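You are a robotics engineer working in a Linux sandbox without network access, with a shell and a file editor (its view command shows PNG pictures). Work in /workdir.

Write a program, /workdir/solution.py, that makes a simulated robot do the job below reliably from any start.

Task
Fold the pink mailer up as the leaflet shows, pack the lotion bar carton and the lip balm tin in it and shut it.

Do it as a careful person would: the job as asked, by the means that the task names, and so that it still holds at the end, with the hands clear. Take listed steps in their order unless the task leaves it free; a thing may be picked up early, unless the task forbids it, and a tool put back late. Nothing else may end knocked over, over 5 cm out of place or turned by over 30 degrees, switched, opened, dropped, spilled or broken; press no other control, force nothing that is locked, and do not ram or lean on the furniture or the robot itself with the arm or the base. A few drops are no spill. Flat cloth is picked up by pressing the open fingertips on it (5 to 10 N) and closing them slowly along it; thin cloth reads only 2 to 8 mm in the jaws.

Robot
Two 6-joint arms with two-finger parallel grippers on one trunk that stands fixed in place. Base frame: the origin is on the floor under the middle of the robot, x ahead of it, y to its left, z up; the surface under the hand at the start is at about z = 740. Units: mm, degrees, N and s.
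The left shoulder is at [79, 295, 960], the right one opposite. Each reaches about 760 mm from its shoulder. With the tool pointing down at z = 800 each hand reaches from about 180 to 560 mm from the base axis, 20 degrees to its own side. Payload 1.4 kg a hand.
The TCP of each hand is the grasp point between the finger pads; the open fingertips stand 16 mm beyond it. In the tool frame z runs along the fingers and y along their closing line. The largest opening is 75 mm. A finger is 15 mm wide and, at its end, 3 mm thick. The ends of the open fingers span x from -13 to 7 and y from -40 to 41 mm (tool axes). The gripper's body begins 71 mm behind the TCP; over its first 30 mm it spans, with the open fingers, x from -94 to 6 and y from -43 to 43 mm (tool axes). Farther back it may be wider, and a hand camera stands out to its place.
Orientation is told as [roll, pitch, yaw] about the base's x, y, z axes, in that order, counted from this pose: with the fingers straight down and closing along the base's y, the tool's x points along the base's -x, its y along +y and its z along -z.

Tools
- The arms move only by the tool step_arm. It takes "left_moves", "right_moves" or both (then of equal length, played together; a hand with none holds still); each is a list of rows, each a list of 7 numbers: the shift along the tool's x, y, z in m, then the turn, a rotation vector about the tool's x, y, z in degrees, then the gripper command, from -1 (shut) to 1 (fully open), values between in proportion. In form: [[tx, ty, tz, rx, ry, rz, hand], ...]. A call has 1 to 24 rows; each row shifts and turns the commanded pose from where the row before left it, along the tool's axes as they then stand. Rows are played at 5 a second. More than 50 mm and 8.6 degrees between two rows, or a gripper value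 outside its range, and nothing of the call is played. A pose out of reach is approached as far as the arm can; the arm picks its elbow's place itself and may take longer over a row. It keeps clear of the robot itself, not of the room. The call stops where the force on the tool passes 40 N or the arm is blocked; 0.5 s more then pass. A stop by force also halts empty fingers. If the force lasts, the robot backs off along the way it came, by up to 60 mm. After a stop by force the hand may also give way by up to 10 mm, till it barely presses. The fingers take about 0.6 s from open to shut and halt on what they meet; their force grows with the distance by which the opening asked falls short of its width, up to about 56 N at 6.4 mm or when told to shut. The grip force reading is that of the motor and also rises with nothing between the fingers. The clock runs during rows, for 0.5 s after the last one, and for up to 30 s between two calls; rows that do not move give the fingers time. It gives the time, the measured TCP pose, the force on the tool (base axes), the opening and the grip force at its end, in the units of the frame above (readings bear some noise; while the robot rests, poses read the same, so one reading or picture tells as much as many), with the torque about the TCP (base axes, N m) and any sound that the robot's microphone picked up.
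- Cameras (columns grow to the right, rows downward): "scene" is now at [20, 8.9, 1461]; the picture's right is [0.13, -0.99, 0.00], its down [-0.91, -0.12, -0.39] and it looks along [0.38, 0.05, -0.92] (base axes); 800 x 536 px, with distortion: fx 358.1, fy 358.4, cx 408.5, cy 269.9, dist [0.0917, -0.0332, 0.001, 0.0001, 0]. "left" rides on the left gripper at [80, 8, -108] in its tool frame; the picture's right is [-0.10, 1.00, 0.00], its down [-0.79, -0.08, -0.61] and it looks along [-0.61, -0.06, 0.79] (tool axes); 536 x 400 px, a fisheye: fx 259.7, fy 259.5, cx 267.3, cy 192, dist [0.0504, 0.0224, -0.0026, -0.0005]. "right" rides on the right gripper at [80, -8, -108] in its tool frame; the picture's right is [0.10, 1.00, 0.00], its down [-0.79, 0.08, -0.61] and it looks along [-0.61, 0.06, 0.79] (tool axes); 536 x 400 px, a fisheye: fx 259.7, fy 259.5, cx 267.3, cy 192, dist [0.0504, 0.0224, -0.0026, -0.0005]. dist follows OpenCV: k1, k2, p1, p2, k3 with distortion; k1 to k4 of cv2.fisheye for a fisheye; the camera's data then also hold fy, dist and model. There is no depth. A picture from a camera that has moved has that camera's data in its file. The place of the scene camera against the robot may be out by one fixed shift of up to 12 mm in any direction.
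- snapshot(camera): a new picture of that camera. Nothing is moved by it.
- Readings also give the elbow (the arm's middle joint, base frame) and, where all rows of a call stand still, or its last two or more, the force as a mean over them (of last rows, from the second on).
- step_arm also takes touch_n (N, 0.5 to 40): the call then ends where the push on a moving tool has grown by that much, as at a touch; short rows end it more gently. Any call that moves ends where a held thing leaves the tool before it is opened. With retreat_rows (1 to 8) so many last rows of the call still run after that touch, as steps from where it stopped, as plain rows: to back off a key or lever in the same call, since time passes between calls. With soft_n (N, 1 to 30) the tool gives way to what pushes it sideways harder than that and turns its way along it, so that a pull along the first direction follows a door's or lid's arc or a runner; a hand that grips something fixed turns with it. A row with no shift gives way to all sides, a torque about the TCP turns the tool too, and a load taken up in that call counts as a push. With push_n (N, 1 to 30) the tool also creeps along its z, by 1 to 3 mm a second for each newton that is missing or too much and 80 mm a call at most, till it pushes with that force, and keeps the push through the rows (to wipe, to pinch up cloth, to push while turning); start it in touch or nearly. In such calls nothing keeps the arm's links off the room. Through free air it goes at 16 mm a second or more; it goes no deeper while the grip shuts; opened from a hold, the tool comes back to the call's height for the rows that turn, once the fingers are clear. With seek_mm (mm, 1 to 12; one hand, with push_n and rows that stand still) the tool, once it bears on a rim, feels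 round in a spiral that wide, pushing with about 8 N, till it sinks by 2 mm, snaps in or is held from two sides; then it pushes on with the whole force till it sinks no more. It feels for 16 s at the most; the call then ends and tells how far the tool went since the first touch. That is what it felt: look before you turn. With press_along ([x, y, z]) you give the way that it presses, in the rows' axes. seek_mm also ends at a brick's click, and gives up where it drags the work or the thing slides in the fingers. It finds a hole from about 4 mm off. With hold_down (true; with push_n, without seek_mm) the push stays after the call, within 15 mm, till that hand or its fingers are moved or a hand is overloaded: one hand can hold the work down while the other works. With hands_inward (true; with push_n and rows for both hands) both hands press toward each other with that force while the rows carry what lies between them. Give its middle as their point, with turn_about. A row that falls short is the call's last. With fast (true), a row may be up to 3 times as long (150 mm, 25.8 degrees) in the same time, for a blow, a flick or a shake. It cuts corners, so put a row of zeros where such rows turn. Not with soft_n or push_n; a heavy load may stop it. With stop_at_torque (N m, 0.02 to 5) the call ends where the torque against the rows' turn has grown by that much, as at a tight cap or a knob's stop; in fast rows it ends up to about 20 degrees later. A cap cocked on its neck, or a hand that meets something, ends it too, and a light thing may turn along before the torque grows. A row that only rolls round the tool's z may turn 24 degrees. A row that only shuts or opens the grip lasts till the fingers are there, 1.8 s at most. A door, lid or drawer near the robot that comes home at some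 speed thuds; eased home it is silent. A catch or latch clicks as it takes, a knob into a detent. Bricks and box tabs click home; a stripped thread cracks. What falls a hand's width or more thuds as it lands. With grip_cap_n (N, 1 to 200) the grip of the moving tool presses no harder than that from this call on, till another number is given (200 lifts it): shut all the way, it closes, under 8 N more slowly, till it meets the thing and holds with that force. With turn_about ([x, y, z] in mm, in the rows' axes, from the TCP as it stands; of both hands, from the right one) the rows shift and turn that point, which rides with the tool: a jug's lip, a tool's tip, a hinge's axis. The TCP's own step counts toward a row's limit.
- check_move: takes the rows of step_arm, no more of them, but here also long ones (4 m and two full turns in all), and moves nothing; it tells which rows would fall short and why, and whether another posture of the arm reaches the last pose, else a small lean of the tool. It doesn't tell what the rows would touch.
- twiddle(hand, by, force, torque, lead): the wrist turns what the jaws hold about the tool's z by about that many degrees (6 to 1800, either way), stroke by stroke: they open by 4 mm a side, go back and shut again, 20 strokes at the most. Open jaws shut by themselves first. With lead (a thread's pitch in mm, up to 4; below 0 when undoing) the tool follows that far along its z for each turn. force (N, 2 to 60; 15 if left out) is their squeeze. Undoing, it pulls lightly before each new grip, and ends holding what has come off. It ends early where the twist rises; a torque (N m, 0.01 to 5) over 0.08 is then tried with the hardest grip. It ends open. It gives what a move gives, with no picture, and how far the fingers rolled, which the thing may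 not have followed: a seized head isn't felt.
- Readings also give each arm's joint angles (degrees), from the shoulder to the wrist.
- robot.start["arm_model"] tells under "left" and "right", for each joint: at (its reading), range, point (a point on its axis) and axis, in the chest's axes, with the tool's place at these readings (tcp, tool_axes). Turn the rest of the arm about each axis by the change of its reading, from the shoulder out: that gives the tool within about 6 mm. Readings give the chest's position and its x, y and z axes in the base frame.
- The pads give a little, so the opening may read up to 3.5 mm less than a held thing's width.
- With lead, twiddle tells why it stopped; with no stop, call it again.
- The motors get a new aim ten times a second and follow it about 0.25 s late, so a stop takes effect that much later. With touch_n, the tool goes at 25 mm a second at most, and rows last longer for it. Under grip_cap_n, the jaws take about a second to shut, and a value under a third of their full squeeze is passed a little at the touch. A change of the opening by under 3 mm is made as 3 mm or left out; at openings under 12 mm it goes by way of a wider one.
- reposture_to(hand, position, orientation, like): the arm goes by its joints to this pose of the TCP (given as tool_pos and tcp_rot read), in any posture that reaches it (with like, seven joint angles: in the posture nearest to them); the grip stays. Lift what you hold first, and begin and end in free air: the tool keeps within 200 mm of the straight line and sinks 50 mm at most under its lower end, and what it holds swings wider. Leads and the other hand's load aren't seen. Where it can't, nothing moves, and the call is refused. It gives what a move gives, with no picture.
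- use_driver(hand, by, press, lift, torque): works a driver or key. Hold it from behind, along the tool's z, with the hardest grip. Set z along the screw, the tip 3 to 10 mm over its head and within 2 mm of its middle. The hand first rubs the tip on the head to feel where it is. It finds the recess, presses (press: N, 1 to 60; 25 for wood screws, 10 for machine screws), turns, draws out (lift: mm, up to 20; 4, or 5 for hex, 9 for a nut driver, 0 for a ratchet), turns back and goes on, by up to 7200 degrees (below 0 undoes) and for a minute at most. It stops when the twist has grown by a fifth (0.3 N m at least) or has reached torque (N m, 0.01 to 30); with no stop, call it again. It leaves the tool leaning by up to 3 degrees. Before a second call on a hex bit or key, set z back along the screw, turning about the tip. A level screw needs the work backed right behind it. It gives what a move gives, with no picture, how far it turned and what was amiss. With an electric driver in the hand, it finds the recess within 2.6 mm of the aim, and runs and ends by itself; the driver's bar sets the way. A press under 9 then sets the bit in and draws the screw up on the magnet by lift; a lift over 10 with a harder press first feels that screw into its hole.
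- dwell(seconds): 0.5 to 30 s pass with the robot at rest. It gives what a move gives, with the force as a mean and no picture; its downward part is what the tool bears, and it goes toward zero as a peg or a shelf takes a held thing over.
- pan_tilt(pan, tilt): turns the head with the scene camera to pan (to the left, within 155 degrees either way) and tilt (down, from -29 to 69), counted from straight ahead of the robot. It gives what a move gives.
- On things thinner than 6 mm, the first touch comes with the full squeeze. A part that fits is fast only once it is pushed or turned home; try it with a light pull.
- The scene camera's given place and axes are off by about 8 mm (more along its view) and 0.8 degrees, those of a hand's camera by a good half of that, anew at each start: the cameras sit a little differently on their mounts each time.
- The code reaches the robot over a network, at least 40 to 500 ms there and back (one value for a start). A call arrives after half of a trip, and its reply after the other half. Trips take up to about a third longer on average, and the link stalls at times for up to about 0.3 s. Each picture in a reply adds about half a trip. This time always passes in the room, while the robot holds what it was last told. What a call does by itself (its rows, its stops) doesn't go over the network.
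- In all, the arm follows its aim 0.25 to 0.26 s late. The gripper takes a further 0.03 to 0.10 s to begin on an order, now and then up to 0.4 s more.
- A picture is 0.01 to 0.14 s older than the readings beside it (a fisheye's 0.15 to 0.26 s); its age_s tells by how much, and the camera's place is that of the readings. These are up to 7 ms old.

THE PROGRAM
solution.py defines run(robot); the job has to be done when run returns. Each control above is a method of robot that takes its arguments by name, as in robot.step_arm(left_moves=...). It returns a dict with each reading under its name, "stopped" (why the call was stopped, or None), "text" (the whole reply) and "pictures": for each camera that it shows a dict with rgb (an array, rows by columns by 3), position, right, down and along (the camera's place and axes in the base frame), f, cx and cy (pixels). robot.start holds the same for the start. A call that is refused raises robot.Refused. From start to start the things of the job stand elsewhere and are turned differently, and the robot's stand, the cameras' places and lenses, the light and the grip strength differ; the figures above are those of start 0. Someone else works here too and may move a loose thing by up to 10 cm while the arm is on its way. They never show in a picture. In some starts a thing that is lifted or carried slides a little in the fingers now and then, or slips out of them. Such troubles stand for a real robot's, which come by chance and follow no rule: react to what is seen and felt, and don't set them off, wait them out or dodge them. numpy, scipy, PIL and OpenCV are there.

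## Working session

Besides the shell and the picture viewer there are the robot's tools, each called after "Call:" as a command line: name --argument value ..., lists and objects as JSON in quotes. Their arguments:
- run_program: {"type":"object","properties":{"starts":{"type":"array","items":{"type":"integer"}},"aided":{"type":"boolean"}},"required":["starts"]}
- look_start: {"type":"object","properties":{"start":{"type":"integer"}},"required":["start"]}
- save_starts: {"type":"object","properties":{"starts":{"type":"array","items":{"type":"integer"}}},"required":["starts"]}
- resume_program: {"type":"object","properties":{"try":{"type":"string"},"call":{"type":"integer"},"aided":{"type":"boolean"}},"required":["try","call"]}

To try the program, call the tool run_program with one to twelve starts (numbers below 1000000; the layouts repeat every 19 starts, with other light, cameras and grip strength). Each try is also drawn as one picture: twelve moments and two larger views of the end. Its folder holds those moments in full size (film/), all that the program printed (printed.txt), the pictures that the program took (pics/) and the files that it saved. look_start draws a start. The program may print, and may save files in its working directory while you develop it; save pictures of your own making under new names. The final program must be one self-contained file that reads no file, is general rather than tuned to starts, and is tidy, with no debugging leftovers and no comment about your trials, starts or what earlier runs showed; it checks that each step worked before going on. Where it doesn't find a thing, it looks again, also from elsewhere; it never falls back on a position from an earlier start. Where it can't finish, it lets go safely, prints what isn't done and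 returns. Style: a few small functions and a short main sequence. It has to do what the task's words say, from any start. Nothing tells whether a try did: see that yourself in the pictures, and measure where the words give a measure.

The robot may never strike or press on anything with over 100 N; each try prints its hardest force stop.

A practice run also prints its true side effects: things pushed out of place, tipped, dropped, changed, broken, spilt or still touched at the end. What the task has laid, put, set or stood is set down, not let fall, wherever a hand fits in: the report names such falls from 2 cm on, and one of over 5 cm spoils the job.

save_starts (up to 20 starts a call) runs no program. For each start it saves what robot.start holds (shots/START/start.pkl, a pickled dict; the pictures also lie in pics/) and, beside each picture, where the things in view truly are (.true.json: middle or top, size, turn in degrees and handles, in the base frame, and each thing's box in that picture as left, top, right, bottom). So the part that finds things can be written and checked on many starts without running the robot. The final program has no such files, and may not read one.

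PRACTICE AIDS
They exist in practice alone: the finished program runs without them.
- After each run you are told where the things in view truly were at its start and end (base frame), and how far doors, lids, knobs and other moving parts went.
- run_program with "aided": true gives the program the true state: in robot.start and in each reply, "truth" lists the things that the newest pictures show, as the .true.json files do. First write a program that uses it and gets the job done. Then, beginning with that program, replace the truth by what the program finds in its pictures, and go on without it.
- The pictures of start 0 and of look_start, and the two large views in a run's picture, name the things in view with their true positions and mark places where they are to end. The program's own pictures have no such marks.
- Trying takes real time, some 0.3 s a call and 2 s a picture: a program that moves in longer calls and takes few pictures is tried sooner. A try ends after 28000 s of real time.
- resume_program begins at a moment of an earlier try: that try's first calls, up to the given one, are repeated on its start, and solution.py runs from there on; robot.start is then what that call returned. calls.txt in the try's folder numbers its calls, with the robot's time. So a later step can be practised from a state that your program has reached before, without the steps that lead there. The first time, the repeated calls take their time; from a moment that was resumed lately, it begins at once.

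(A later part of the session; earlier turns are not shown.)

```bash
cd /workdir; wc -l src/*.py dev/lib.py dev/full.py; cat dev/full.py; cat dev/lib.py; cat /tmp/sub.py; cat /tmp/w.sh
```

```text
  105 src/a_geom.py
  240 src/b_arm.py
   86 src/c2_box.py
  158 src/c_view.py
  148 src/c_watch.py
   97 src/d_cal.py
   69 src/e_fold.py
  211 src/f_walls.py
   60 src/g2_items.py
  168 src/g_sides.py
  112 src/h_pack.py
  172 src/i_lid.py
   72 src/m_main.py
  159 dev/lib.py
    7 dev/full.py
 1864 total
import sys; sys.path.insert(0,'/workdir/dev')
from lib import *
@quiet
def run(robot):
    body,box=fresh(robot)
    for f in STEPS: f(body,box)
    log('DONE')
"""dev loader: all of src plus helpers"""
import glob,pickle,sys,os,time
for _f in sorted(glob.glob('/workdir/src/*.py')): exec(compile(open(_f).read(),_f,'exec'))
np.set_printoptions(precision=1,suppress=True,linewidth=170)
_out=[None]
def log(*a):
    a=[round(float(x),2) if isinstance(x,(float,np.floating)) else x for x in a]
    print(*a,file=_out[0] or sys.stdout,flush=True)
SHORT={'front wall':'F','back wall':'B','lid':'lid','tuck flap':'tuck'}
for _s in SIDE:
    for _a,_b in (('front ear','fe'),('back ear','be'),('outer wall','o'),('wall top','t'),('inner wall','i'),('lid wing','w')): SHORT[_s+' '+_a]=_s[0].upper()+_b
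class Spy:
    """records calls, truth and pictures"""
    def __init__(s,robot,n=0):
        s.r=robot; s.start=robot.start; s.Refused=robot.Refused; s.n=n; s.truth={}; s.seen=set(); s.note(robot.start); s.k=0
    def note(s,r):
        if 'truth' in r:
            s.seen=set()
            for t in r['truth']:
                n=t['name'].replace('pink mailer ',''); n=SHORT.get(n,n); s.truth[n]=t; s.seen.add(n)
    def __getattr__(s,name):
        def call(**k):
            s.n+=1; r=getattr(s.r,name)(**k); s.note(r)
            for l in r['text'].splitlines():
                if any(w in l for w in ('sound','click','thud','heard','short','reach')): log('  TEXT',l)
            return r
        return call
    def angles(s): return {n:round(s.truth[n]['now'],1) for n in SHORT.values() if n in s.seen}
def begin(robot,state=None):
    _out[0]=open('out.txt','w')
    if state is None:
        spy=Spy(robot); body=Body(spy); return body,None
    n,d,extra=pickle.load(open(glob.glob('/workdir/runs/'+state.replace('/','*/')+'.pkl')[0],'rb'))
    body=Body.__new__(Body); body.__dict__.update(d); body.robot=Spy(robot,n)
    for a in body.arms.values(): a.force=np.r_[a.force,np.zeros(6)][:6]
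    return body,extra
def mark(body,name,extra=None):
    d={k:v for k,v in body.__dict__.items() if k!='robot'}
    pickle.dump((body.robot.n,d,extra),open(name+'.pkl','wb')); log('MARK',name,'call',body.robot.n,'t',body.reply['time'])
def shot(body,tag,cams=('scene',),box=None):
    A={}
    for c in cams:
        v=body.look(c); body.robot.k+=1; A.update(body.robot.angles())
        pickle.dump((v.data,v.camera,box,{n:body.robot.truth[n] for n in body.robot.seen},{s:(body[s].where(),body[s].width,body[s].q) for s in SIDE}),open('v%03d_%s_%s.pkl'%(body.robot.k,tag,c),'wb'))
    m=body.robot.truth.get('pink mailer',{})
    log(tag,' '.join('%s=%g'%x for x in A.items() if abs(x[1])>.25),m.get('centre'),m.get('yaw'),m.get('tilt'))
def tell(body,tag,box,*sides):
    o=[]
    for s in sides:
        a=body[s]; w=(inv(box)@a.where())[:3,3]; o+=[s[0],w,'err',w-(inv(box)@a.goal)[:3,3],'w',a.width]
    m=body.robot.truth.get('pink mailer',{})
    log(tag,*o,' '.join('%s=%g'%x for x in body.robot.angles().items() if abs(x[1])>.25),*[int(x) for x in m.get('centre',[])],m.get('yaw'),m.get('tilt'))
def low(p,R,w):
    """tip pose with the lower finger's end at p"""
    y=R[:,1]*-np.sign(R[2,1]); return pose(np.array(p,float)-y*(w/2+1.5),R)
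def track_flat(body,side,blank):
    view=body.look(side)
    for reach in (25,12,6,3):
        points, pixels, across = outline_edges(view, blank, reach)
        local = apply(inv(blank), points)
        fit = least_squares(lambda x: edge_misses(view, (apply(blank @ slide(x), local), pixels, across), None), np.zeros(3), loss="cauchy", f_scale=reach / 4)
        blank = blank @ slide(fit.x)
    return blank
def true_box(body):
    m=body.robot.truth['pink mailer']; return pose([*m['centre'][:2],740],rot(z=m['yaw']+90))
def est_force(a,M):
    """force that the tip puts on things, mailer frame"""
    q=a.q; here=apply(forward(a.side,q),TIP)
    L=np.array([apply(forward(a.side,q+d),TIP)-here for d in np.eye(6)*.1])/np.radians(100)
    fr=a.drag*a.usual_friction(q)
    t=(inverse(a.side,a.sent)-q+a.droop-fr*a.way)*a.STIFFNESS; w=1/(fr*a.STIFFNESS)
    return M[:3,:3].T@np.linalg.lstsq(L*w[:,None],t*w,rcond=None)[0]
LONG={'F':'front','B':'back','lid':'lid','tuck':'tuck'}
for _s in SIDE:
    for _a,_b in (('front ear','fe'),('back ear','be'),('outer','o'),('top','t'),('inner','i'),('wing','w')): LONG[_s[0].upper()+_b]=_s+' '+_a
def layouts():
    import json
    o=[]
    for k in range(19):
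        T={t['name']:t for t in json.load(open(glob.glob(f'/workdir/shots/{k}/pics/*scene*.true.json')[0]))['things']}
        m=T['pink mailer']; o.append((pose([*m['centre'][:2],740],rot(z=m['yaw']+90)),T))
    return o
def truth_place(T):
    """base pose in the true frame from truth pivots"""
    m=T['pink mailer']; P=[((0,0,1.5),m['centre'])]
    for n,p in (('F',(-51.6,0)),('B',(51.6,0)),('Lo',(0,88.4)),('Ro',(0,-88.4))):
        if n in T: P.append(((*p,1.5),T[n]['pivot']))
    a,b=map(np.array,zip(*P)); yaw=m['yaw']+90
    f=least_squares(lambda x:np.r_[(apply(pose([x[0],x[1],740],rot(z=x[2])),a)-b)[:,:2].ravel(),x[2]-yaw],[*m['centre'][:2],yaw]).x
    return pose([f[0],f[1],740],rot(z=f[2]))
def true_mailer(body):
    r=body.robot; T={n:r.truth[n] for n in r.seen}
    return Mailer(body.to_mine@truth_place(T if 'pink mailer' in T else r.truth)).bent({LONG[n]:t['now'] for n,t in r.truth.items() if n in LONG})
def link(body,M,start):
    import json
    T={SHORT.get(t['name'].replace('pink mailer ',''),t['name']):t for t in json.load(open(glob.glob(f'/workdir/shots/{start}/pics/*scene*.true.json')[0]))['things']}
    body.to_mine=M@inv(truth_place(T))
def fresh(robot):
    body,_=begin(robot); box=get_ready(body)
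    if 'pink mailer' in body.robot.truth: body.to_mine=box.place@inv(truth_place(body.robot.truth))
    mark(body,'cal',box); return body,box
def quiet(f):
    def run(robot):
        try: f(robot)
        except Exception:
            import traceback; log(" | ".join(l.strip() for l in traceback.format_exc().splitlines()[-7:] if "~" not in l and "^^" not in l).replace("/workdir/src/","")[-330:].replace(" | lib","\nlib"))
        robot.pan_tilt(pan=150,tilt=-29)
    return run
def again(robot,name):
    """resume: finds the newest mark of that name that matches robot.start"""
    for f in sorted(glob.glob('/workdir/runs/*/%s.pkl'%name))[::-1]:
        r=pickle.load(open(f,'rb'))[1]['reply']
        if abs(r['time']-robot.start['time'])<1.5 and norm(np.r_[r['left_tool_pos'],r['right_tool_pos']]-np.r_[robot.start['left_tool_pos'],robot.start['right_tool_pos']])<12:
            return begin(robot,'/'.join(f[:-4].split('/')[-2:]))
    raise RuntimeError('no mark')
def see(body,box,tag,S,*cams):
    shot(body,tag,('scene',)+cams,box.place); t=true_mailer(body); box.place=t.place
    for k in ['front','back','lid']+[k for k in PANELS if 'ear' in k or 'wing' in k or k=='tuck']:
        if k in [LONG.get(n) for n in body.robot.truth]: box.angles[k]=t.angles[k]
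    mark(body,tag,(box,S))
def true_item(body,name):
    t=body.robot.truth[name]; return body.to_mine@pose([*t['centre'][:2],740],rot(z=t['yaw']))
def items(body,box):
    for n in ('lotion bar carton','lip balm tin'):
        t=body.robot.truth[n]; T=inv(box.place)@true_item(body,n); log(n,T[:2,3],rotvec(T)[2],t['tilt'],t['foot_top_z'])
ITEM={'left':'lotion bar carton','right':'lip balm tin'}
SH={v:k for k,v in LONG.items()}
def diff(b,t,names):
    D=inv(t.place)@b.place
    return '%5.1f %5.1f %5.1f '%(*D[:2,3],rotvec(D)[2])+' '.join('%s%d%+.0f'%(SH[n],t.angles[n],b.angles[n]-t.angles[n]) for n in names)
_watch,_fit,_fold,_find,_look,_pack=watch,fit_mailer,fold,find_item,Body.look,pack
_B=[None]; _T={}
def _lk(body,cam):
    v=_look(body,cam); _B[0]=body
    if cam=='scene': _T.clear()
    _T.update({n:body.robot.truth[n] for n in body.robot.seen}); return v
Body.look=_lk
def fit_mailer(views,box,creases):
    if _B[0] is None: return _fit(views,box,creases)
    body=_B[0]; body.robot.k+=1; fr=sys._getframe(2); tag=fr.f_code.co_name
    if tag=='fold': tag='after-'+fr.f_locals['action'].__name__
    tag=tag.replace('_','-'); t=None
    if 'pink mailer' in _T: t=box.bent({LONG[n]:x['now'] for n,x in _T.items() if n in LONG},body.to_mine@truth_place(_T))
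    pickle.dump(([(v.data,v.camera) for v in views],box,creases,t,dict(_T)),open('w%03d_%s.pkl'%(body.robot.n,tag),'wb'))
    t0=time.process_time(); b=_fit(views,box,creases)
    if t is None: t=box
    log('WATCH',body.robot.n,tag,b and diff(b,t,[n for n in list(PANELS)[1:] if SH[n] in _T and (n in creases or (abs(b.angles[n]-t.angles[n])>3 and 'ear' not in n))]),b and 'q%.2f'%b.fit,'%.0fs'%(time.process_time()-t0))
    return b
def fold(body,box,action,side,least):
    mark(body,action.__name__+side[0],box); _fold(body,box,action,side,least)
def pack(body,side,box):
    mark(body,'pack'+side[0],box); _pack(body,side,box)
def find_item(body,side):
    got=_find(body,side); log('ITEM',side,untwist(got)[[0,1,5]],untwist(true_item(body,ITEM[side]))[[0,1,5]] if ITEM[side] in body.robot.seen else '')
    return got
_print=print
def print(*a,**k):
    if 'file' not in k and _out[0]: _print('PRINT',*a,file=_out[0],flush=True)
    _print(*a,**k)
def sub(f,a,b):
    f='/workdir/src/'+f if '/' not in f else f
    s=open(f).read(); assert a in s,(f,a); open(f,'w').write(s.replace(a,b))
def cut(f,a,z,b):
    """replace from a up to (not including) z"""
    f='/workdir/src/'+f if '/' not in f else f
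    s=open(f).read(); i=s.index(a); j=s.index(z,i+1) if z else len(s); open(f,'w').write(s[:i]+b+s[j:])
grep -E "$2" /workdir/runs/$1/out.txt | sed -E "s/ (${3:-F|B|tuck|L[oti]|R[oti]|[LR][fb]e})=[-0-9.]+//g; s/ \[[^]]*\] err//g; s/  */ /g; s/\[ /[/g" | cut -c1-150
```

```bash
cd /workdir; cat src/a_geom.py src/b_arm.py src/c2_box.py src/c_view.py
```

```text
import re
from copy import copy
from functools import lru_cache
from itertools import chain

import cv2
import numpy as np
from scipy.ndimage import map_coordinates
from scipy.optimize import least_squares
from scipy.spatial.transform import Rotation

inv, norm = np.linalg.inv, np.linalg.norm

# ---------------------------------------------------------------- geometry (mm, degrees)

TABLE = 740.0
SIDE = {"left": 1, "right": -1}
OTHER = {"left": "right", "right": "left"}
DOWN = np.diag([-1.0, 1.0, -1.0])
TIP = np.array([2.0, 0.0, 16.0])  # middle of the fingers' ends in the tool frame
LIMITS = np.array([[-148, 173], [-88, 118], [2, 175], [-88, 88], [2, 178], [-118, 118.0]])


def rot(x=0.0, y=0.0, z=0.0):
    """Matrix of a rotation vector."""
    return cv2.Rodrigues(np.radians([float(x), float(y), float(z)]))[0]


def rotvec(R):
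    return Rotation.from_matrix(R[:3, :3]).as_rotvec(degrees=True)


def pose(p=(0, 0, 0), R=np.eye(3)):
    T = np.eye(4)
    T[:3, :3], T[:3, 3] = R, p
    return T


def twist(x):
    return pose(x[:3], rot(*x[3:6]))


def untwist(T):
    return np.r_[T[:3, 3], rotvec(T)]


def apply(T, points):
    return np.asarray(points, float) @ T[:3, :3].T + T[:3, 3]


def between(A, B, t):
    turn = rot(*(t * rotvec(inv(A) @ B)))
    return pose(A[:3, 3] * (1 - t) + B[:3, 3] * t, A[:3, :3] @ turn)


def unit(v):
    return v / (norm(v, axis=-1, keepdims=True) + 1e-12)


def sin(a):
    return np.sin(np.radians(a))


def cos(a):
    return np.cos(np.radians(a))


def atan2(y, x):
    return np.degrees(np.arctan2(y, x))


def forward(side, q):
    """TCP pose of the ideal arm."""
    s = SIDE[side]
    yaw = rot(z=-s * q[0])
    pitch = rot(y=q[1] + q[2] + q[3] - 180)
    wrist = (rot(y=q[1]) @ [0, 0, 264] + rot(y=q[1] + q[2] - 90) @ [245, 0, 60]
             + pitch @ [0, 0, -74] + [20, 0, 0])
    R = yaw @ pitch @ rot(x=s * (q[4] - 90)) @ rot(z=s * q[5]) @ DOWN
    return pose([60, 300 * s, 960] + yaw @ wrist + R @ [44, 0, 166.3], R)


def inverse(side, T):
    """Joint angles of the ideal arm; NaN where the pose is too far away."""
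    s = SIDE[side]
    wrist = apply(T, [-44, 0, -166.3]) - [60, 300 * s, 960]
    yaw = atan2(wrist[1], wrist[0])
    R = rot(z=-yaw) @ T[:3, :3] @ DOWN
    pitch, roll = atan2(R[0, 2], R[2, 2]), atan2(-R[1, 2], np.hypot(R[1, 0], R[1, 1]))
    x, _, z = rot(z=-yaw) @ wrist - [20, 0, 0] - rot(y=pitch) @ [0, 0, -74]
    fore = np.hypot(245, 60)
    c = (x * x + z * z - 264 ** 2 - fore ** 2) / (2 * 264 * fore)
    if abs(c) > 1:
        return np.full(6, np.nan)
    bend = np.degrees(np.arccos(c))
    q2 = atan2(x, z) - atan2(fore * sin(bend), 264 + fore * c)
    q3 = bend + atan2(60, 245)
    return np.array([-s * yaw, q2, q3, pitch + 180 - q2 - q3, 90 + s * roll, s * atan2(R[1, 0], R[1, 1])])


def weight_torque(q):
    """Rough torque (N m) that the arm's own weight puts on each joint."""
    wrist = -1.2 * sin(q[1] + q[2] + q[3] - 180)
    elbow = 4.9 * sin(q[1] + q[2] - 13.8) + wrist
    return np.array([0, 8.3 * sin(q[1]) + elbow, elbow, wrist, 0, 0])


# ---------------------------------------------------------------- arms

class Failed(Exception):
    """A step could not be done."""


class Arm:
    """One arm: what it was told, what it reads, and how its true pose differs from that."""

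    STIFFNESS = np.radians([80, 80, 80, 10, 10, 10])  # N m per degree
    # errors: 4 joint offsets, 6 of the base, 6 of the camera's mount, 3 of flex, 2 of backlash, 1 of roll
    USUAL = np.r_[np.zeros(16), 0.05, 0.0, 0.4, 0.18, 0.05, 0]
    SPREAD = np.r_[1, 1, 4, 4, 10, 10, 8, 1, 1, 2, 4, 4, 4, 0.5, 0.5, 0.5, 0.04, 0.05, 0.3, 0.1, 0.05, 3]

    def __init__(self, side, start):
        self.side = side
        self.errors = self.USUAL.copy()
        self.drag = np.ones(6)    # friction of each joint, against the usual
        self.droop = np.zeros(6)  # where each joint rests, against its command
        self.way = np.zeros(6)    # the way each joint last went, -1 to 1
        self.force = np.zeros(6)
        self.opening = 75.0
        self.read(start)
        self.sent = self.reading
        self.mount = inv(self.reading) @ camera_pose(start["pictures"][side])
        self.goal = self.where()

    def read(self, reply):
        R = Rotation.from_euler("xyz", reply[self.side + "_tcp_rot"], degrees=True).as_matrix()
        self.reading = pose(reply[self.side + "_tool_pos"], R @ DOWN)
        self.q = inverse(self.side, self.reading)
        self.width = reply[self.side + "_grip_width"]

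    def base(self, errors):
        foot = pose([60, 300 * SIDE[self.side], 960])
        return foot @ twist(errors[4:10]) @ inv(foot)

    @staticmethod
    def joint_error(errors, q, way):
        return (np.r_[0, errors[:4], 0] + np.r_[0, errors[16:19], 0, 0] * weight_torque(q)
                - np.r_[errors[19:21], 0, 0, 0, 0] * way + np.r_[0, 0, 0, 0, 0, errors[21]])

    def true_tool(self, q, way, errors):
        return self.base(errors) @ forward(self.side, q + self.joint_error(errors, q, way))

    def loaded_way(self):
        return np.tanh(5 * (inverse(self.side, self.sent) - self.q))

    def where(self):
        """True pose of the fingers' ends."""
        lag = inverse(self.side, self.sent) + self.droop - self.q
        friction = self.drag * self.usual_friction(self.q)
        flex = 0.085 * (lag - np.clip(lag, -friction, friction))
        return self.true_tool(self.q - flex, self.loaded_way(), self.errors) @ pose(TIP)

    def camera(self):
        return self.where() @ pose(-TIP) @ self.mount @ twist(self.errors[10:16])

    def joints_for(self, tip):
        """Readings at which the fingers' ends are truly at this pose, backlash aside."""
        q = inverse(self.side, inv(self.base(self.errors)) @ tip @ pose(-TIP))
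        return q - self.joint_error(self.errors, q, np.zeros(6))

    def ease(self, tip):
        """How far the joints are from their ends at this pose."""
        q = self.joints_for(tip)
        return np.nan_to_num(np.r_[q - LIMITS[:, 0], LIMITS[:, 1] - q, q[2] - 18].min(), nan=-90)

    def within_limits(self, tip):
        """The same place, with the hand turned as far as its wrist allows."""
        for _ in range(5):
            q = self.joints_for(tip)
            allowed = np.r_[q[:3], np.clip(q, LIMITS[:, 0] + 3, LIMITS[:, 1] - 3)[3:]]
            if not 0.2 < norm(q - allowed) < 20:
                break
            tip = pose(tip[:3, 3], self.true_tool(allowed, np.zeros(6), self.errors)[:3, :3])
        return tip

    def lag(self):
        """From where the fingers' ends are to where they should be."""
        return (self.goal - self.where())[:3, 3]

    @staticmethod
    def usual_friction(q):
        return np.array([0.27, 0.15, 0.25, 0.55, 0.7, 0.52]) + [0, 0.125, 0.13, 0.35, 0, 0] * abs(weight_torque(q))

    def give(self, q, force):
        """Joint offsets that make the soft joints press with this force and torque at the fingers' ends."""
        if not np.any(force):
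            return np.zeros(6)
        here = forward(self.side, q) @ pose(TIP)
        moved = [forward(self.side, q + d) @ pose(TIP) for d in np.eye(6) * 0.1]
        levers = np.array([np.r_[(T - here)[:3, 3], np.radians(rotvec(T @ inv(here)))] for T in moved])
        return levers @ force / np.radians(100) / self.STIFFNESS

    def row(self, tip, force, opening, trim=0):
        """The row that takes the fingers' ends to a true pose, friction allowed for."""
        tip = self.within_limits(tip)
        q = self.joints_for(tip)
        if self.ease(tip) < 0:
            raise Failed("a pose is out of the %s arm's reach" % self.side)
        self.way = np.clip(self.way + (q - self.joints_for(self.goal)) / 0.12, -1, 1)
        lead = 0.92 * self.drag * self.usual_friction(q) + np.r_[self.errors[19:21], 0, 0, 0, 0]
        aim = q + lead * self.way - self.droop + self.give(q, force) + trim
        self.goal, self.force, self.opening = tip, force, opening
        return forward(self.side, np.clip(aim, LIMITS[:, 0] + 0.5, LIMITS[:, 1] - 0.5))


class Body:
    """Both arms and the cameras."""

    def __init__(self, robot):
        self.robot = robot
        self.arms = {side: Arm(side, robot.start) for side in SIDE}
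        self.head = np.eye(4)  # error of the scene camera's given pose
        self.gaze = None
        self.sounds = ""

    def __getitem__(self, side):
        return self.arms[side]

    def take(self, reply):
        for arm in self.arms.values():
            arm.read(reply)
        self.reply = reply
        self.sounds += " ".join(line for line in reply["text"].splitlines() if "click" in line)

    def reposture(self, side, tool):
        """Go to a TCP pose by the joints; afterwards the commanded pose is known exactly."""
        angles = Rotation.from_matrix(tool[:3, :3] @ DOWN).as_euler("xyz", degrees=True)
        self.take(self.robot.reposture_to(hand=side, position=tool[:3, 3].tolist(), orientation=angles.tolist()))
        arm = self[side]
        arm.sent, arm.force = tool, np.zeros(6)
        arm.way, arm.goal = arm.loaded_way(), arm.where()

    def play(self, aims, **options):
        """Send commanded poses: a list of {side: (pose, opening)}."""
        knocks = 0
        while aims:
            rows, owners = {side: [] for side in aims[0]}, []
            while len(owners) < 24 and sum(owners) < len(aims):
                aim = aims[sum(owners)]
                steps = {side: inv(self[side].sent) @ T for side, (T, _) in aim.items()}
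                parts = 1 + int(max(max(norm(D[:3, 3]) / 48, norm(rotvec(D)) / 8.3) for D in steps.values()))
                for side, whole in steps.items():
                    D = between(np.eye(4), whole, 1 / parts)
                    rows[side].append(np.r_[D[:3, 3] / 1000, rotvec(D), min(aim[side][1] / 37.5 - 1, 1)].tolist())
                    self[side].sent = self[side].sent @ D
                owners.append(parts == 1)
            self.take(self.robot.step_arm(**{side + "_moves": r for side, r in rows.items()}, **options))
            stop = self.reply["stopped"] or ("a row fell short" if "short" in self.reply["text"] else None)
            if stop:
                log("  STOP", stop)  # DEV
                knocks += "force" in stop
                aims = self.resume(stop, aims, owners, knocks)
            else:
                aims = aims[sum(owners):]

    def resume(self, stop, aims, owners, knocks):
        """A stop takes the pressure off both hands. Gives the aims that are left, if the stop was a harmless one."""
        before = {side: (arm.sent, arm.opening) for side, arm in self.arms.items()}
        for arm in self.arms.values():
            arm.sent = arm.reading
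        brief = "force" in stop and knocks <= 3 and max(norm(self.reply[s + "_contact_force"]) for s in SIDE) < 30
        row = re.search(r"row (\d+)", stop)
        if not row or not (brief or "left the tool" in stop):
            for arm in self.arms.values():
                arm.goal, arm.force = arm.where(), np.zeros(6)
            raise Failed("a move ended early: %s" % stop)
        aims = [{**before, **aim} for aim in aims[sum(owners[:int(row[1]) - 1]):]]
        return [{side: (between(self[side].sent, T, t), opening) for side, (T, opening) in aims[0].items()}
                for t in (0.1, 0.2, 0.3, 0.45, 0.6, 0.8)] + aims

    def move(self, speed=25, rest=1, **paths):
        """Lead the hands through their lists of waypoints together, at so many mm a row."""
        paths = {side: p if isinstance(p, list) else [p] for side, p in paths.items()}
        aims = []
        for k in range(max(map(len, paths.values()))):
            legs = {}
            for side, path in paths.items():
                arm, to = self[side], path[min(k, len(path) - 1)]
                legs[side] = Way(arm.goal, arm.opening, arm.force), to
            count = int(np.ceil(max(a.rows_to(b, speed) for a, b in legs.values())))
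            for t in np.arange(1, count + 1) / count:
                points = {side: a.toward(b, t) for side, (a, b) in legs.items()}
                aims.append({side: (self[side].row(p.tip, p.force, p.opening), p.opening) for side, p in points.items()})
        self.play(aims + aims[-1:] * rest)

    def cap_grip(self, side, force):
        """Set the most force that a hand squeezes with."""
        self.play([{side: (self[side].sent, self[side].opening)}], grip_cap_n=force)

    def settle(self, *sides, within=0.7, tries=4):
        """Work off what friction leaves between the goal and the readings (in free air)."""
        trims = {side: np.zeros(6) for side in sides}
        for _ in range(tries):
            aim = {}
            for side in sides:
                arm = self[side]
                if norm((arm.where() - arm.goal)[:3, 3]) > within:
                    miss = arm.joints_for(arm.goal) - arm.joints_for(arm.where())
                    off = abs(miss) > [0.05, 0.05, 0.06, 0.1, 0.12, 0.3]
                    back = off & (miss * arm.way <= 0)
                    trims[side] = np.where(back, 0, trims[side] + off * (abs(arm.way) == 1) * np.clip(miss, -1, 1))
                    arm.way = np.where(off, np.sign(miss), arm.way)
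                    aim[side] = arm.row(arm.goal, arm.force, arm.opening, trims[side]), arm.opening
            if not aim:
                return
            self.play([aim] * 2)

    def look(self, camera):
        data = self.robot.snapshot(camera=camera)["pictures"][camera]
        return View(data, camera_pose(data) @ self.head if camera == "scene" else self[camera].camera())

    def glances(self):
        """Scene pictures: first with the head as usual, then with it turned elsewhere."""
        for gaze in ((0, 62), (0, 50), (20, 60), (-20, 60)):
            if gaze != self.gaze:
                self.take(self.robot.pan_tilt(pan=gaze[0], tilt=gaze[1]))
                self.gaze = gaze
            yield self.look("scene")


class Way:
    """A waypoint: true pose of the fingers' ends, their opening, and the force (N, then N mm) that they press with."""

    def __init__(self, tip, opening=None, force=(0, 0, 0)):
        self.tip, self.opening, self.force = tip, opening, np.r_[force, np.zeros(6 - len(force))]

    def rows_to(self, other, speed):
        D = inv(self.tip) @ other.tip
        gap = 0 if other.opening is None else abs(other.opening - self.opening)
        return max(1, norm(D[:3, 3]) / speed, norm(rotvec(D)) / min(7, 1 + speed / 2),
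                   norm((other.force - self.force)[:3]) / 3, gap / 25)

    def toward(self, other, t):
        opening = self.opening if other.opening is None else self.opening + t * (other.opening - self.opening)
        return Way(between(self.tip, other.tip, t), opening, self.force + t * (other.force - self.force))


# ---------------------------------------------------------------- the mailer

def both_halves(half):
    return half + [(x, -y) for x, y in half[::-1]]


# The flat blank: x runs from the front wall to the lid, y to the left, from the middle of the base.
# For each panel: the one it hangs on, a point of the crease, and its outline.
PANELS = {
    "base": (None, (0, 0), both_halves([(51.6, 88.4), (-51.6, 88.4)])),
    "front": ("base", (-51.6, 0), both_halves([(-51.6, 85), (-112, 85), (-112, 11), (-104, 8), (-101, 2)])),
    "back": ("base", (51.6, 0), both_halves([(112.7, 85), (51.6, 85)])),
    "lid": ("back", (112.7, 0), both_halves([(212, 77), (112.7, 77)])),
    "tuck": ("lid", (212, 0), both_halves([(268, 53), (265.3, 63), (258, 70.3), (248, 73), (212, 73)]))}
for name, parent, crease, outline in [
        ("front ear", "front", 85, [(-55, 85), (-60, 133.5), (-94.5, 133.5), (-109, 109), (-111, 85)]),
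        ("back ear", "back", 85, [(111, 85), (109, 109), (94.5, 133.5), (60, 133.5), (55, 85)]),
        ("outer", "base", 88.4, [(53.5, 88.4), (53.5, 149.3), (-53.5, 149.3), (-53.5, 88.4)]),
        ("top", "%s outer", 149.3, [(50, 149.3), (49.5, 156.2), (-49.5, 156.2), (-50, 149.3)]),
        ("inner", "%s top", 156.2, [(49.5, 156.2), (46.5, 215.5), (-46.5, 215.5), (-49.5, 156.2)]),
        ("wing", "lid", 77, [(207, 77), (186.5, 130.5), (157, 130.5), (138, 116.5), (118.5, 92), (114, 77)])]:
    for side, s in SIDE.items():
        PANELS[side + " " + name] = parent.replace("%s", side), (0, s * crease), [(x, s * y) for x, y in outline][::s]


WORK = pose([423, 0, TABLE])                # where both arms reach all round the mailer
CLOSING = pose([406, 0, TABLE], rot(z=-4))  # where the right hand gets over the tuck flap


def flat_place(box):
    """Where the flat mailer is brought first: as near as its front wall is sure to stay on the table."""
    return pose([np.clip(box.place[0, 3] - 8, WORK[0, 3], 445), 0, TABLE])


def mirrored(side, T):
    """A pose that is given for the left hand, for either hand."""
    flip = np.diag([1, SIDE[side], 1, 1])
    return flip @ T @ flip


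@lru_cache(1000)
def hinge(panel, angle):
    x, y = PANELS[panel][1]
    turn = rot(*angle * unit(np.array([y, -x, 0.0])))
    return pose([x, y, 0] - turn @ [x, y, 0], turn)


class Mailer:
    """Where the mailer's base lies and how far each crease is folded."""

    def __init__(self, place):
        self.place, self.angles = place, dict.fromkeys(PANELS, 0.0)
        self.locked = set()  # the creases that the side walls hold

    def bent(self, angles, place=None):
        other = copy(self)
        other.place, other.angles = self.place if place is None else place, {**self.angles, **angles}
        return other

    def lock(self, side):
        """Note that a side wall holds its ears and both long walls square."""
        self.locked = self.locked | {"front", "back"} | {name for name in PANELS if side in name and "wing" not in name}
        self.angles.update(dict.fromkeys(self.locked, 90.0), front=88.5, back=88.5)

    def frames(self):
        """For each panel, what takes its points from the middle plane of the flat blank into the room."""
        frames = {"base": self.place @ pose([0, 0, 1.5])}
        for panel in list(PANELS)[1:]:
            frames[panel] = frames[PANELS[panel][0]] @ hinge(panel, self.angles[panel])
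        return np.array(list(frames.values()))

    def frame(self, panel):
        return self.frames()[list(PANELS).index(panel)]

    def way(self, side, panel, point, R, opening=None, force=(0, 0, 0)):
        """A waypoint against a panel, given as for the left hand; the force is in the base's axes."""
        push = self.place[:3, :3] @ (np.array(force) * [1, SIDE[side], 1])
        return Way(self.frame(panel) @ mirrored(side, pose(point, R)), opening, push)

    def touch(self, side, panel, point, R, opening, force=(0, 0, 0)):
        """Like way, but the hand's axes are in those of the base, and the point is for one finger's end."""
        way = self.way(side, "base", -R[:, 1] * (opening / 2 + 1.5 * np.sign(opening)), R, abs(opening), force)
        way.tip[:3, 3] += apply(self.frame(panel), np.array(point) * [1, SIDE[side], 1]) - self.frame("base")[:3, 3]
        return way


# ---------------------------------------------------------------- pictures

def camera_pose(data):
    axes = np.array([data["right"], data["down"], data["along"]]).T
    return pose(data["position"], Rotation.from_matrix(axes).as_matrix())


class View:
    """A picture with its lens and the pose of its camera."""

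    def __init__(self, data, camera):
        self.data, self.camera, self.given = data, camera, camera
        self.spread = np.repeat([3, 0.7] if data["model"] == "fisheye" else [0.2, 0.02], 3)
        self.rgb = cv2.GaussianBlur(np.asarray(data["rgb"], np.float32), (0, 0), 0.8)
        self.pink = (self.rgb[..., 0] - self.rgb[..., 1]) / (self.rgb[..., 0] + 25)
        self.light = self.rgb.max(-1)
        table = self.rgb[..., 1] >= np.percentile(self.rgb[..., 1], 85)
        self.white = np.median(self.rgb[table], axis=0)
        lit = np.clip(self.light / self.white.max() * 5 - 1.5, 0, 1)
        # 1 on the card, -1 beside it, 0 on the black hands, which may hide it
        self.card = np.clip((self.pink - np.median(self.pink[table]) - 0.11) / 0.07, -lit, 1)

    def project(self, points, camera=None):
        x, y, z = np.moveaxis(apply(inv(self.camera if camera is None else camera), points), -1, 0)
        k = self.data["dist"]
        if self.data["model"] == "fisheye":
            r = np.hypot(x, y) + 1e-9
            t = np.arctan2(r, z)
            s = t * np.polyval([k[3], k[2], k[1], k[0], 1], np.minimum(t * t, 2.6)) / r
            a, b = x * s, y * s
        else:
            x, y = x / z, y / z
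            r2 = x * x + y * y
            s = np.polyval([k[4], k[1], k[0], 1], np.minimum(r2, 2.5))
            a = x * s + 2 * k[2] * x * y + k[3] * (r2 + 2 * x * x)
            b = y * s + 2 * k[3] * x * y + k[2] * (r2 + 2 * y * y)
        return np.stack([self.data["f"] * a + self.data["cx"], self.data["fy"] * b + self.data["cy"]], -1)


def sample(image, pixels):
    return map_coordinates(image, [pixels[..., 1], pixels[..., 0]], order=1, cval=np.nan)


# Half of the flat blank's outline. x runs from the front wall to the lid, y to the left.
OUTLINE = [
    [(268, 0), (268, 53), (266.5, 60.7), (262.1, 67.1), (255.7, 71.5), (248, 73), (214, 73)],
    [(206.5, 79), (186.5, 130.5), (157, 130.5), (147, 124), (138, 116.5), (126.5, 104), (118.5, 92), (115, 82)],
    [(111, 87), (109, 109), (94.5, 133.5), (60, 133.5)], [(53.5, 137), (53.5, 148)],
    [(49.5, 152), (46.5, 215.5), (12, 215.5)], [(-12, 215.5), (-46.5, 215.5), (-49.5, 152)],
    [(-53.5, 148), (-53.5, 137)], [(-60, 133.5), (-94.5, 133.5), (-109, 109), (-111, 87)],
    [(-112, 84), (-112, 13)]]


def outline_points():
    """Points along the flat blank's edge and their outward normals."""
    points, normals = [], []
    for line in map(np.array, OUTLINE):
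        for a, b in zip(line, line[1:]):
            count, along = max(1, int(norm(b - a) / 5)), unit(b - a)
            for t in (np.arange(count) + 0.5) / count:
                for s in (1, -1):
                    points.append([*(a + t * (b - a)) * [1, s], 2.5])
                    normals.append([along[1], -s * along[0], 0])
    return np.array(points), np.array(normals)


def outline_edges(view, blank, reach):
    """Where the picture shows the flat blank's edge: model points, their pixels, the edge's normals there."""
    points, normals = outline_points()
    at, out, along = (view.project(apply(blank, points + d)) for d in (0, normals, np.cross([0, 0, 1], normals)))
    across = unit((along - at)[:, ::-1] * [1, -1])
    across *= np.sign((across * (out - at)).sum(1))[:, None]
    steps = np.arange(-reach - 3, reach + 3.1, 0.5)
    lines = at[:, None] + across[:, None] * steps[:, None]
    pink, light = sample(view.pink, lines), np.nan_to_num(sample(view.light, lines))
    clear = np.minimum(light[:, :-12], light[:, 12:]) > 0.4 * np.percentile(light, 85)
    drop = np.nan_to_num((pink[:, 3:-9] - pink[:, 9:-3]) * clear)
    near = abs(np.arange(drop.shape[1]) - drop.argmax(1)[:, None]) < 6
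    weights = np.maximum(drop - 0.5 * drop.max(1)[:, None], 0) * near
    shift = weights @ steps[6:-6] / (weights.sum(1) + 1e-9)
    seen = drop.max(1) > 0.035
    return apply(blank, points[seen]), (at + across * shift[:, None])[seen], across[seen]


def edge_misses(view, edges, camera):
    points, pixels, across = edges
    return ((view.project(points, camera) - pixels) * across).sum(1)


def lock_on_blank(view, blank, reaches=(40, 25, 15, 8, 4, 3)):
    """Correct the view's camera pose by the flat blank's outline; gives the edges, or None if they don't fit."""
    for reach in reaches:
        edges = outline_edges(view, blank, reach)
        fit = least_squares(lambda x: np.r_[edge_misses(view, edges, view.camera @ twist(x)), 0.05 * x],
                            np.zeros(6), loss="cauchy", f_scale=reach / 5)
        view.camera = view.camera @ twist(fit.x)
    return edges if (abs(fit.fun[:-6]) < 0.7).sum() > max(50, 0.6 * len(edges[0])) else None


def top_view(view, height, x, y, step):
    """The picture as a map of the level plane at this height, and the place of each of its cells."""
    grid = np.stack(np.meshgrid(np.arange(*x, step), np.arange(*y, step), [height], indexing="ij"), -1)[:, :, 0]
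    pixels = view.project(grid).astype(np.float32)
    return cv2.remap(view.rgb, pixels[..., 0], pixels[..., 1], cv2.INTER_LINEAR), grid


def find_blank(view):
    """Pose of the flat blank in a scene picture, or None."""
    image, grid = top_view(view, TABLE + 3, x=(-120, 900), y=(-600, 600), step=4.0)
    pink = np.clip((image[..., 0] - image[..., 1]) / (image[..., 0] + 25), 0, 0.25)
    half = np.concatenate(OUTLINE)
    shape = np.r_[half, half[::-1] * [1, -1]]
    best = 0.5, None
    for yaw in range(-180, 180, 3):
        stencil = np.zeros((141, 141), np.float32)
        corners = shape @ rot(z=yaw)[:2, :2].T / 4 + 70
        cv2.fillPoly(stencil, [np.round(corners[:, ::-1] * 16).astype(np.int32)], 1, shift=4)
        _, score, _, (col, row) = cv2.minMaxLoc(cv2.matchTemplate(pink, stencil, cv2.TM_CCOEFF_NORMED))
        if score > best[0]:
            best = score, pose([*grid[row + 70, col + 70, :2], TABLE], rot(z=yaw))
    blank = best[1]
    if blank is None:
        return None
    for reach in (8, 4, 3):
        points, pixels, across = outline_edges(view, blank, reach)
        local = apply(inv(blank), points)
        fit = least_squares(lambda x: edge_misses(view, (apply(blank @ slide(x), local), pixels, across), None),
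                            np.zeros(3), loss="cauchy", f_scale=reach / 3)
        blank = blank @ slide(fit.x)
    return blank


def slide(x):
    """A shift and a turn on the table."""
    return pose([x[0], x[1], 0], rot(z=x[2]))


FINGER_ENDS = np.array([[6.5, -38.4, 16], [6.5, 38.4, 16]])


def finger_end_pixels(views, mount):
    """Where a hand's camera shows the ends of its open fingers."""
    image = np.percentile([v.rgb[..., 0] for v in views], 70, axis=0)
    found = []
    for end in FINGER_ENDS:
        at, behind = views[0].project([end, end - [4, 0, 20]], mount)
        along = unit(at - behind)
        across = along[::-1] * [-1, 1]
        a, b = np.meshgrid(np.arange(-45, 35, 0.25), np.arange(-35, 35, 0.25), indexing="ij")
        patch = sample(image, at + a[..., None] * along + b[..., None] * across)
        dark = patch < np.percentile(patch, [2, 65]).mean()
        labels = cv2.connectedComponents(dark.astype(np.uint8))[1]
        finger = labels == np.bincount(labels[0][dark[0]]).argmax()
        top = a[finger & (finger.sum(1) >= 8)[:, None]].max()
        found.append(at + top * along + b[finger & (a > top - 5)].mean() * across)
    return np.array(found)
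```

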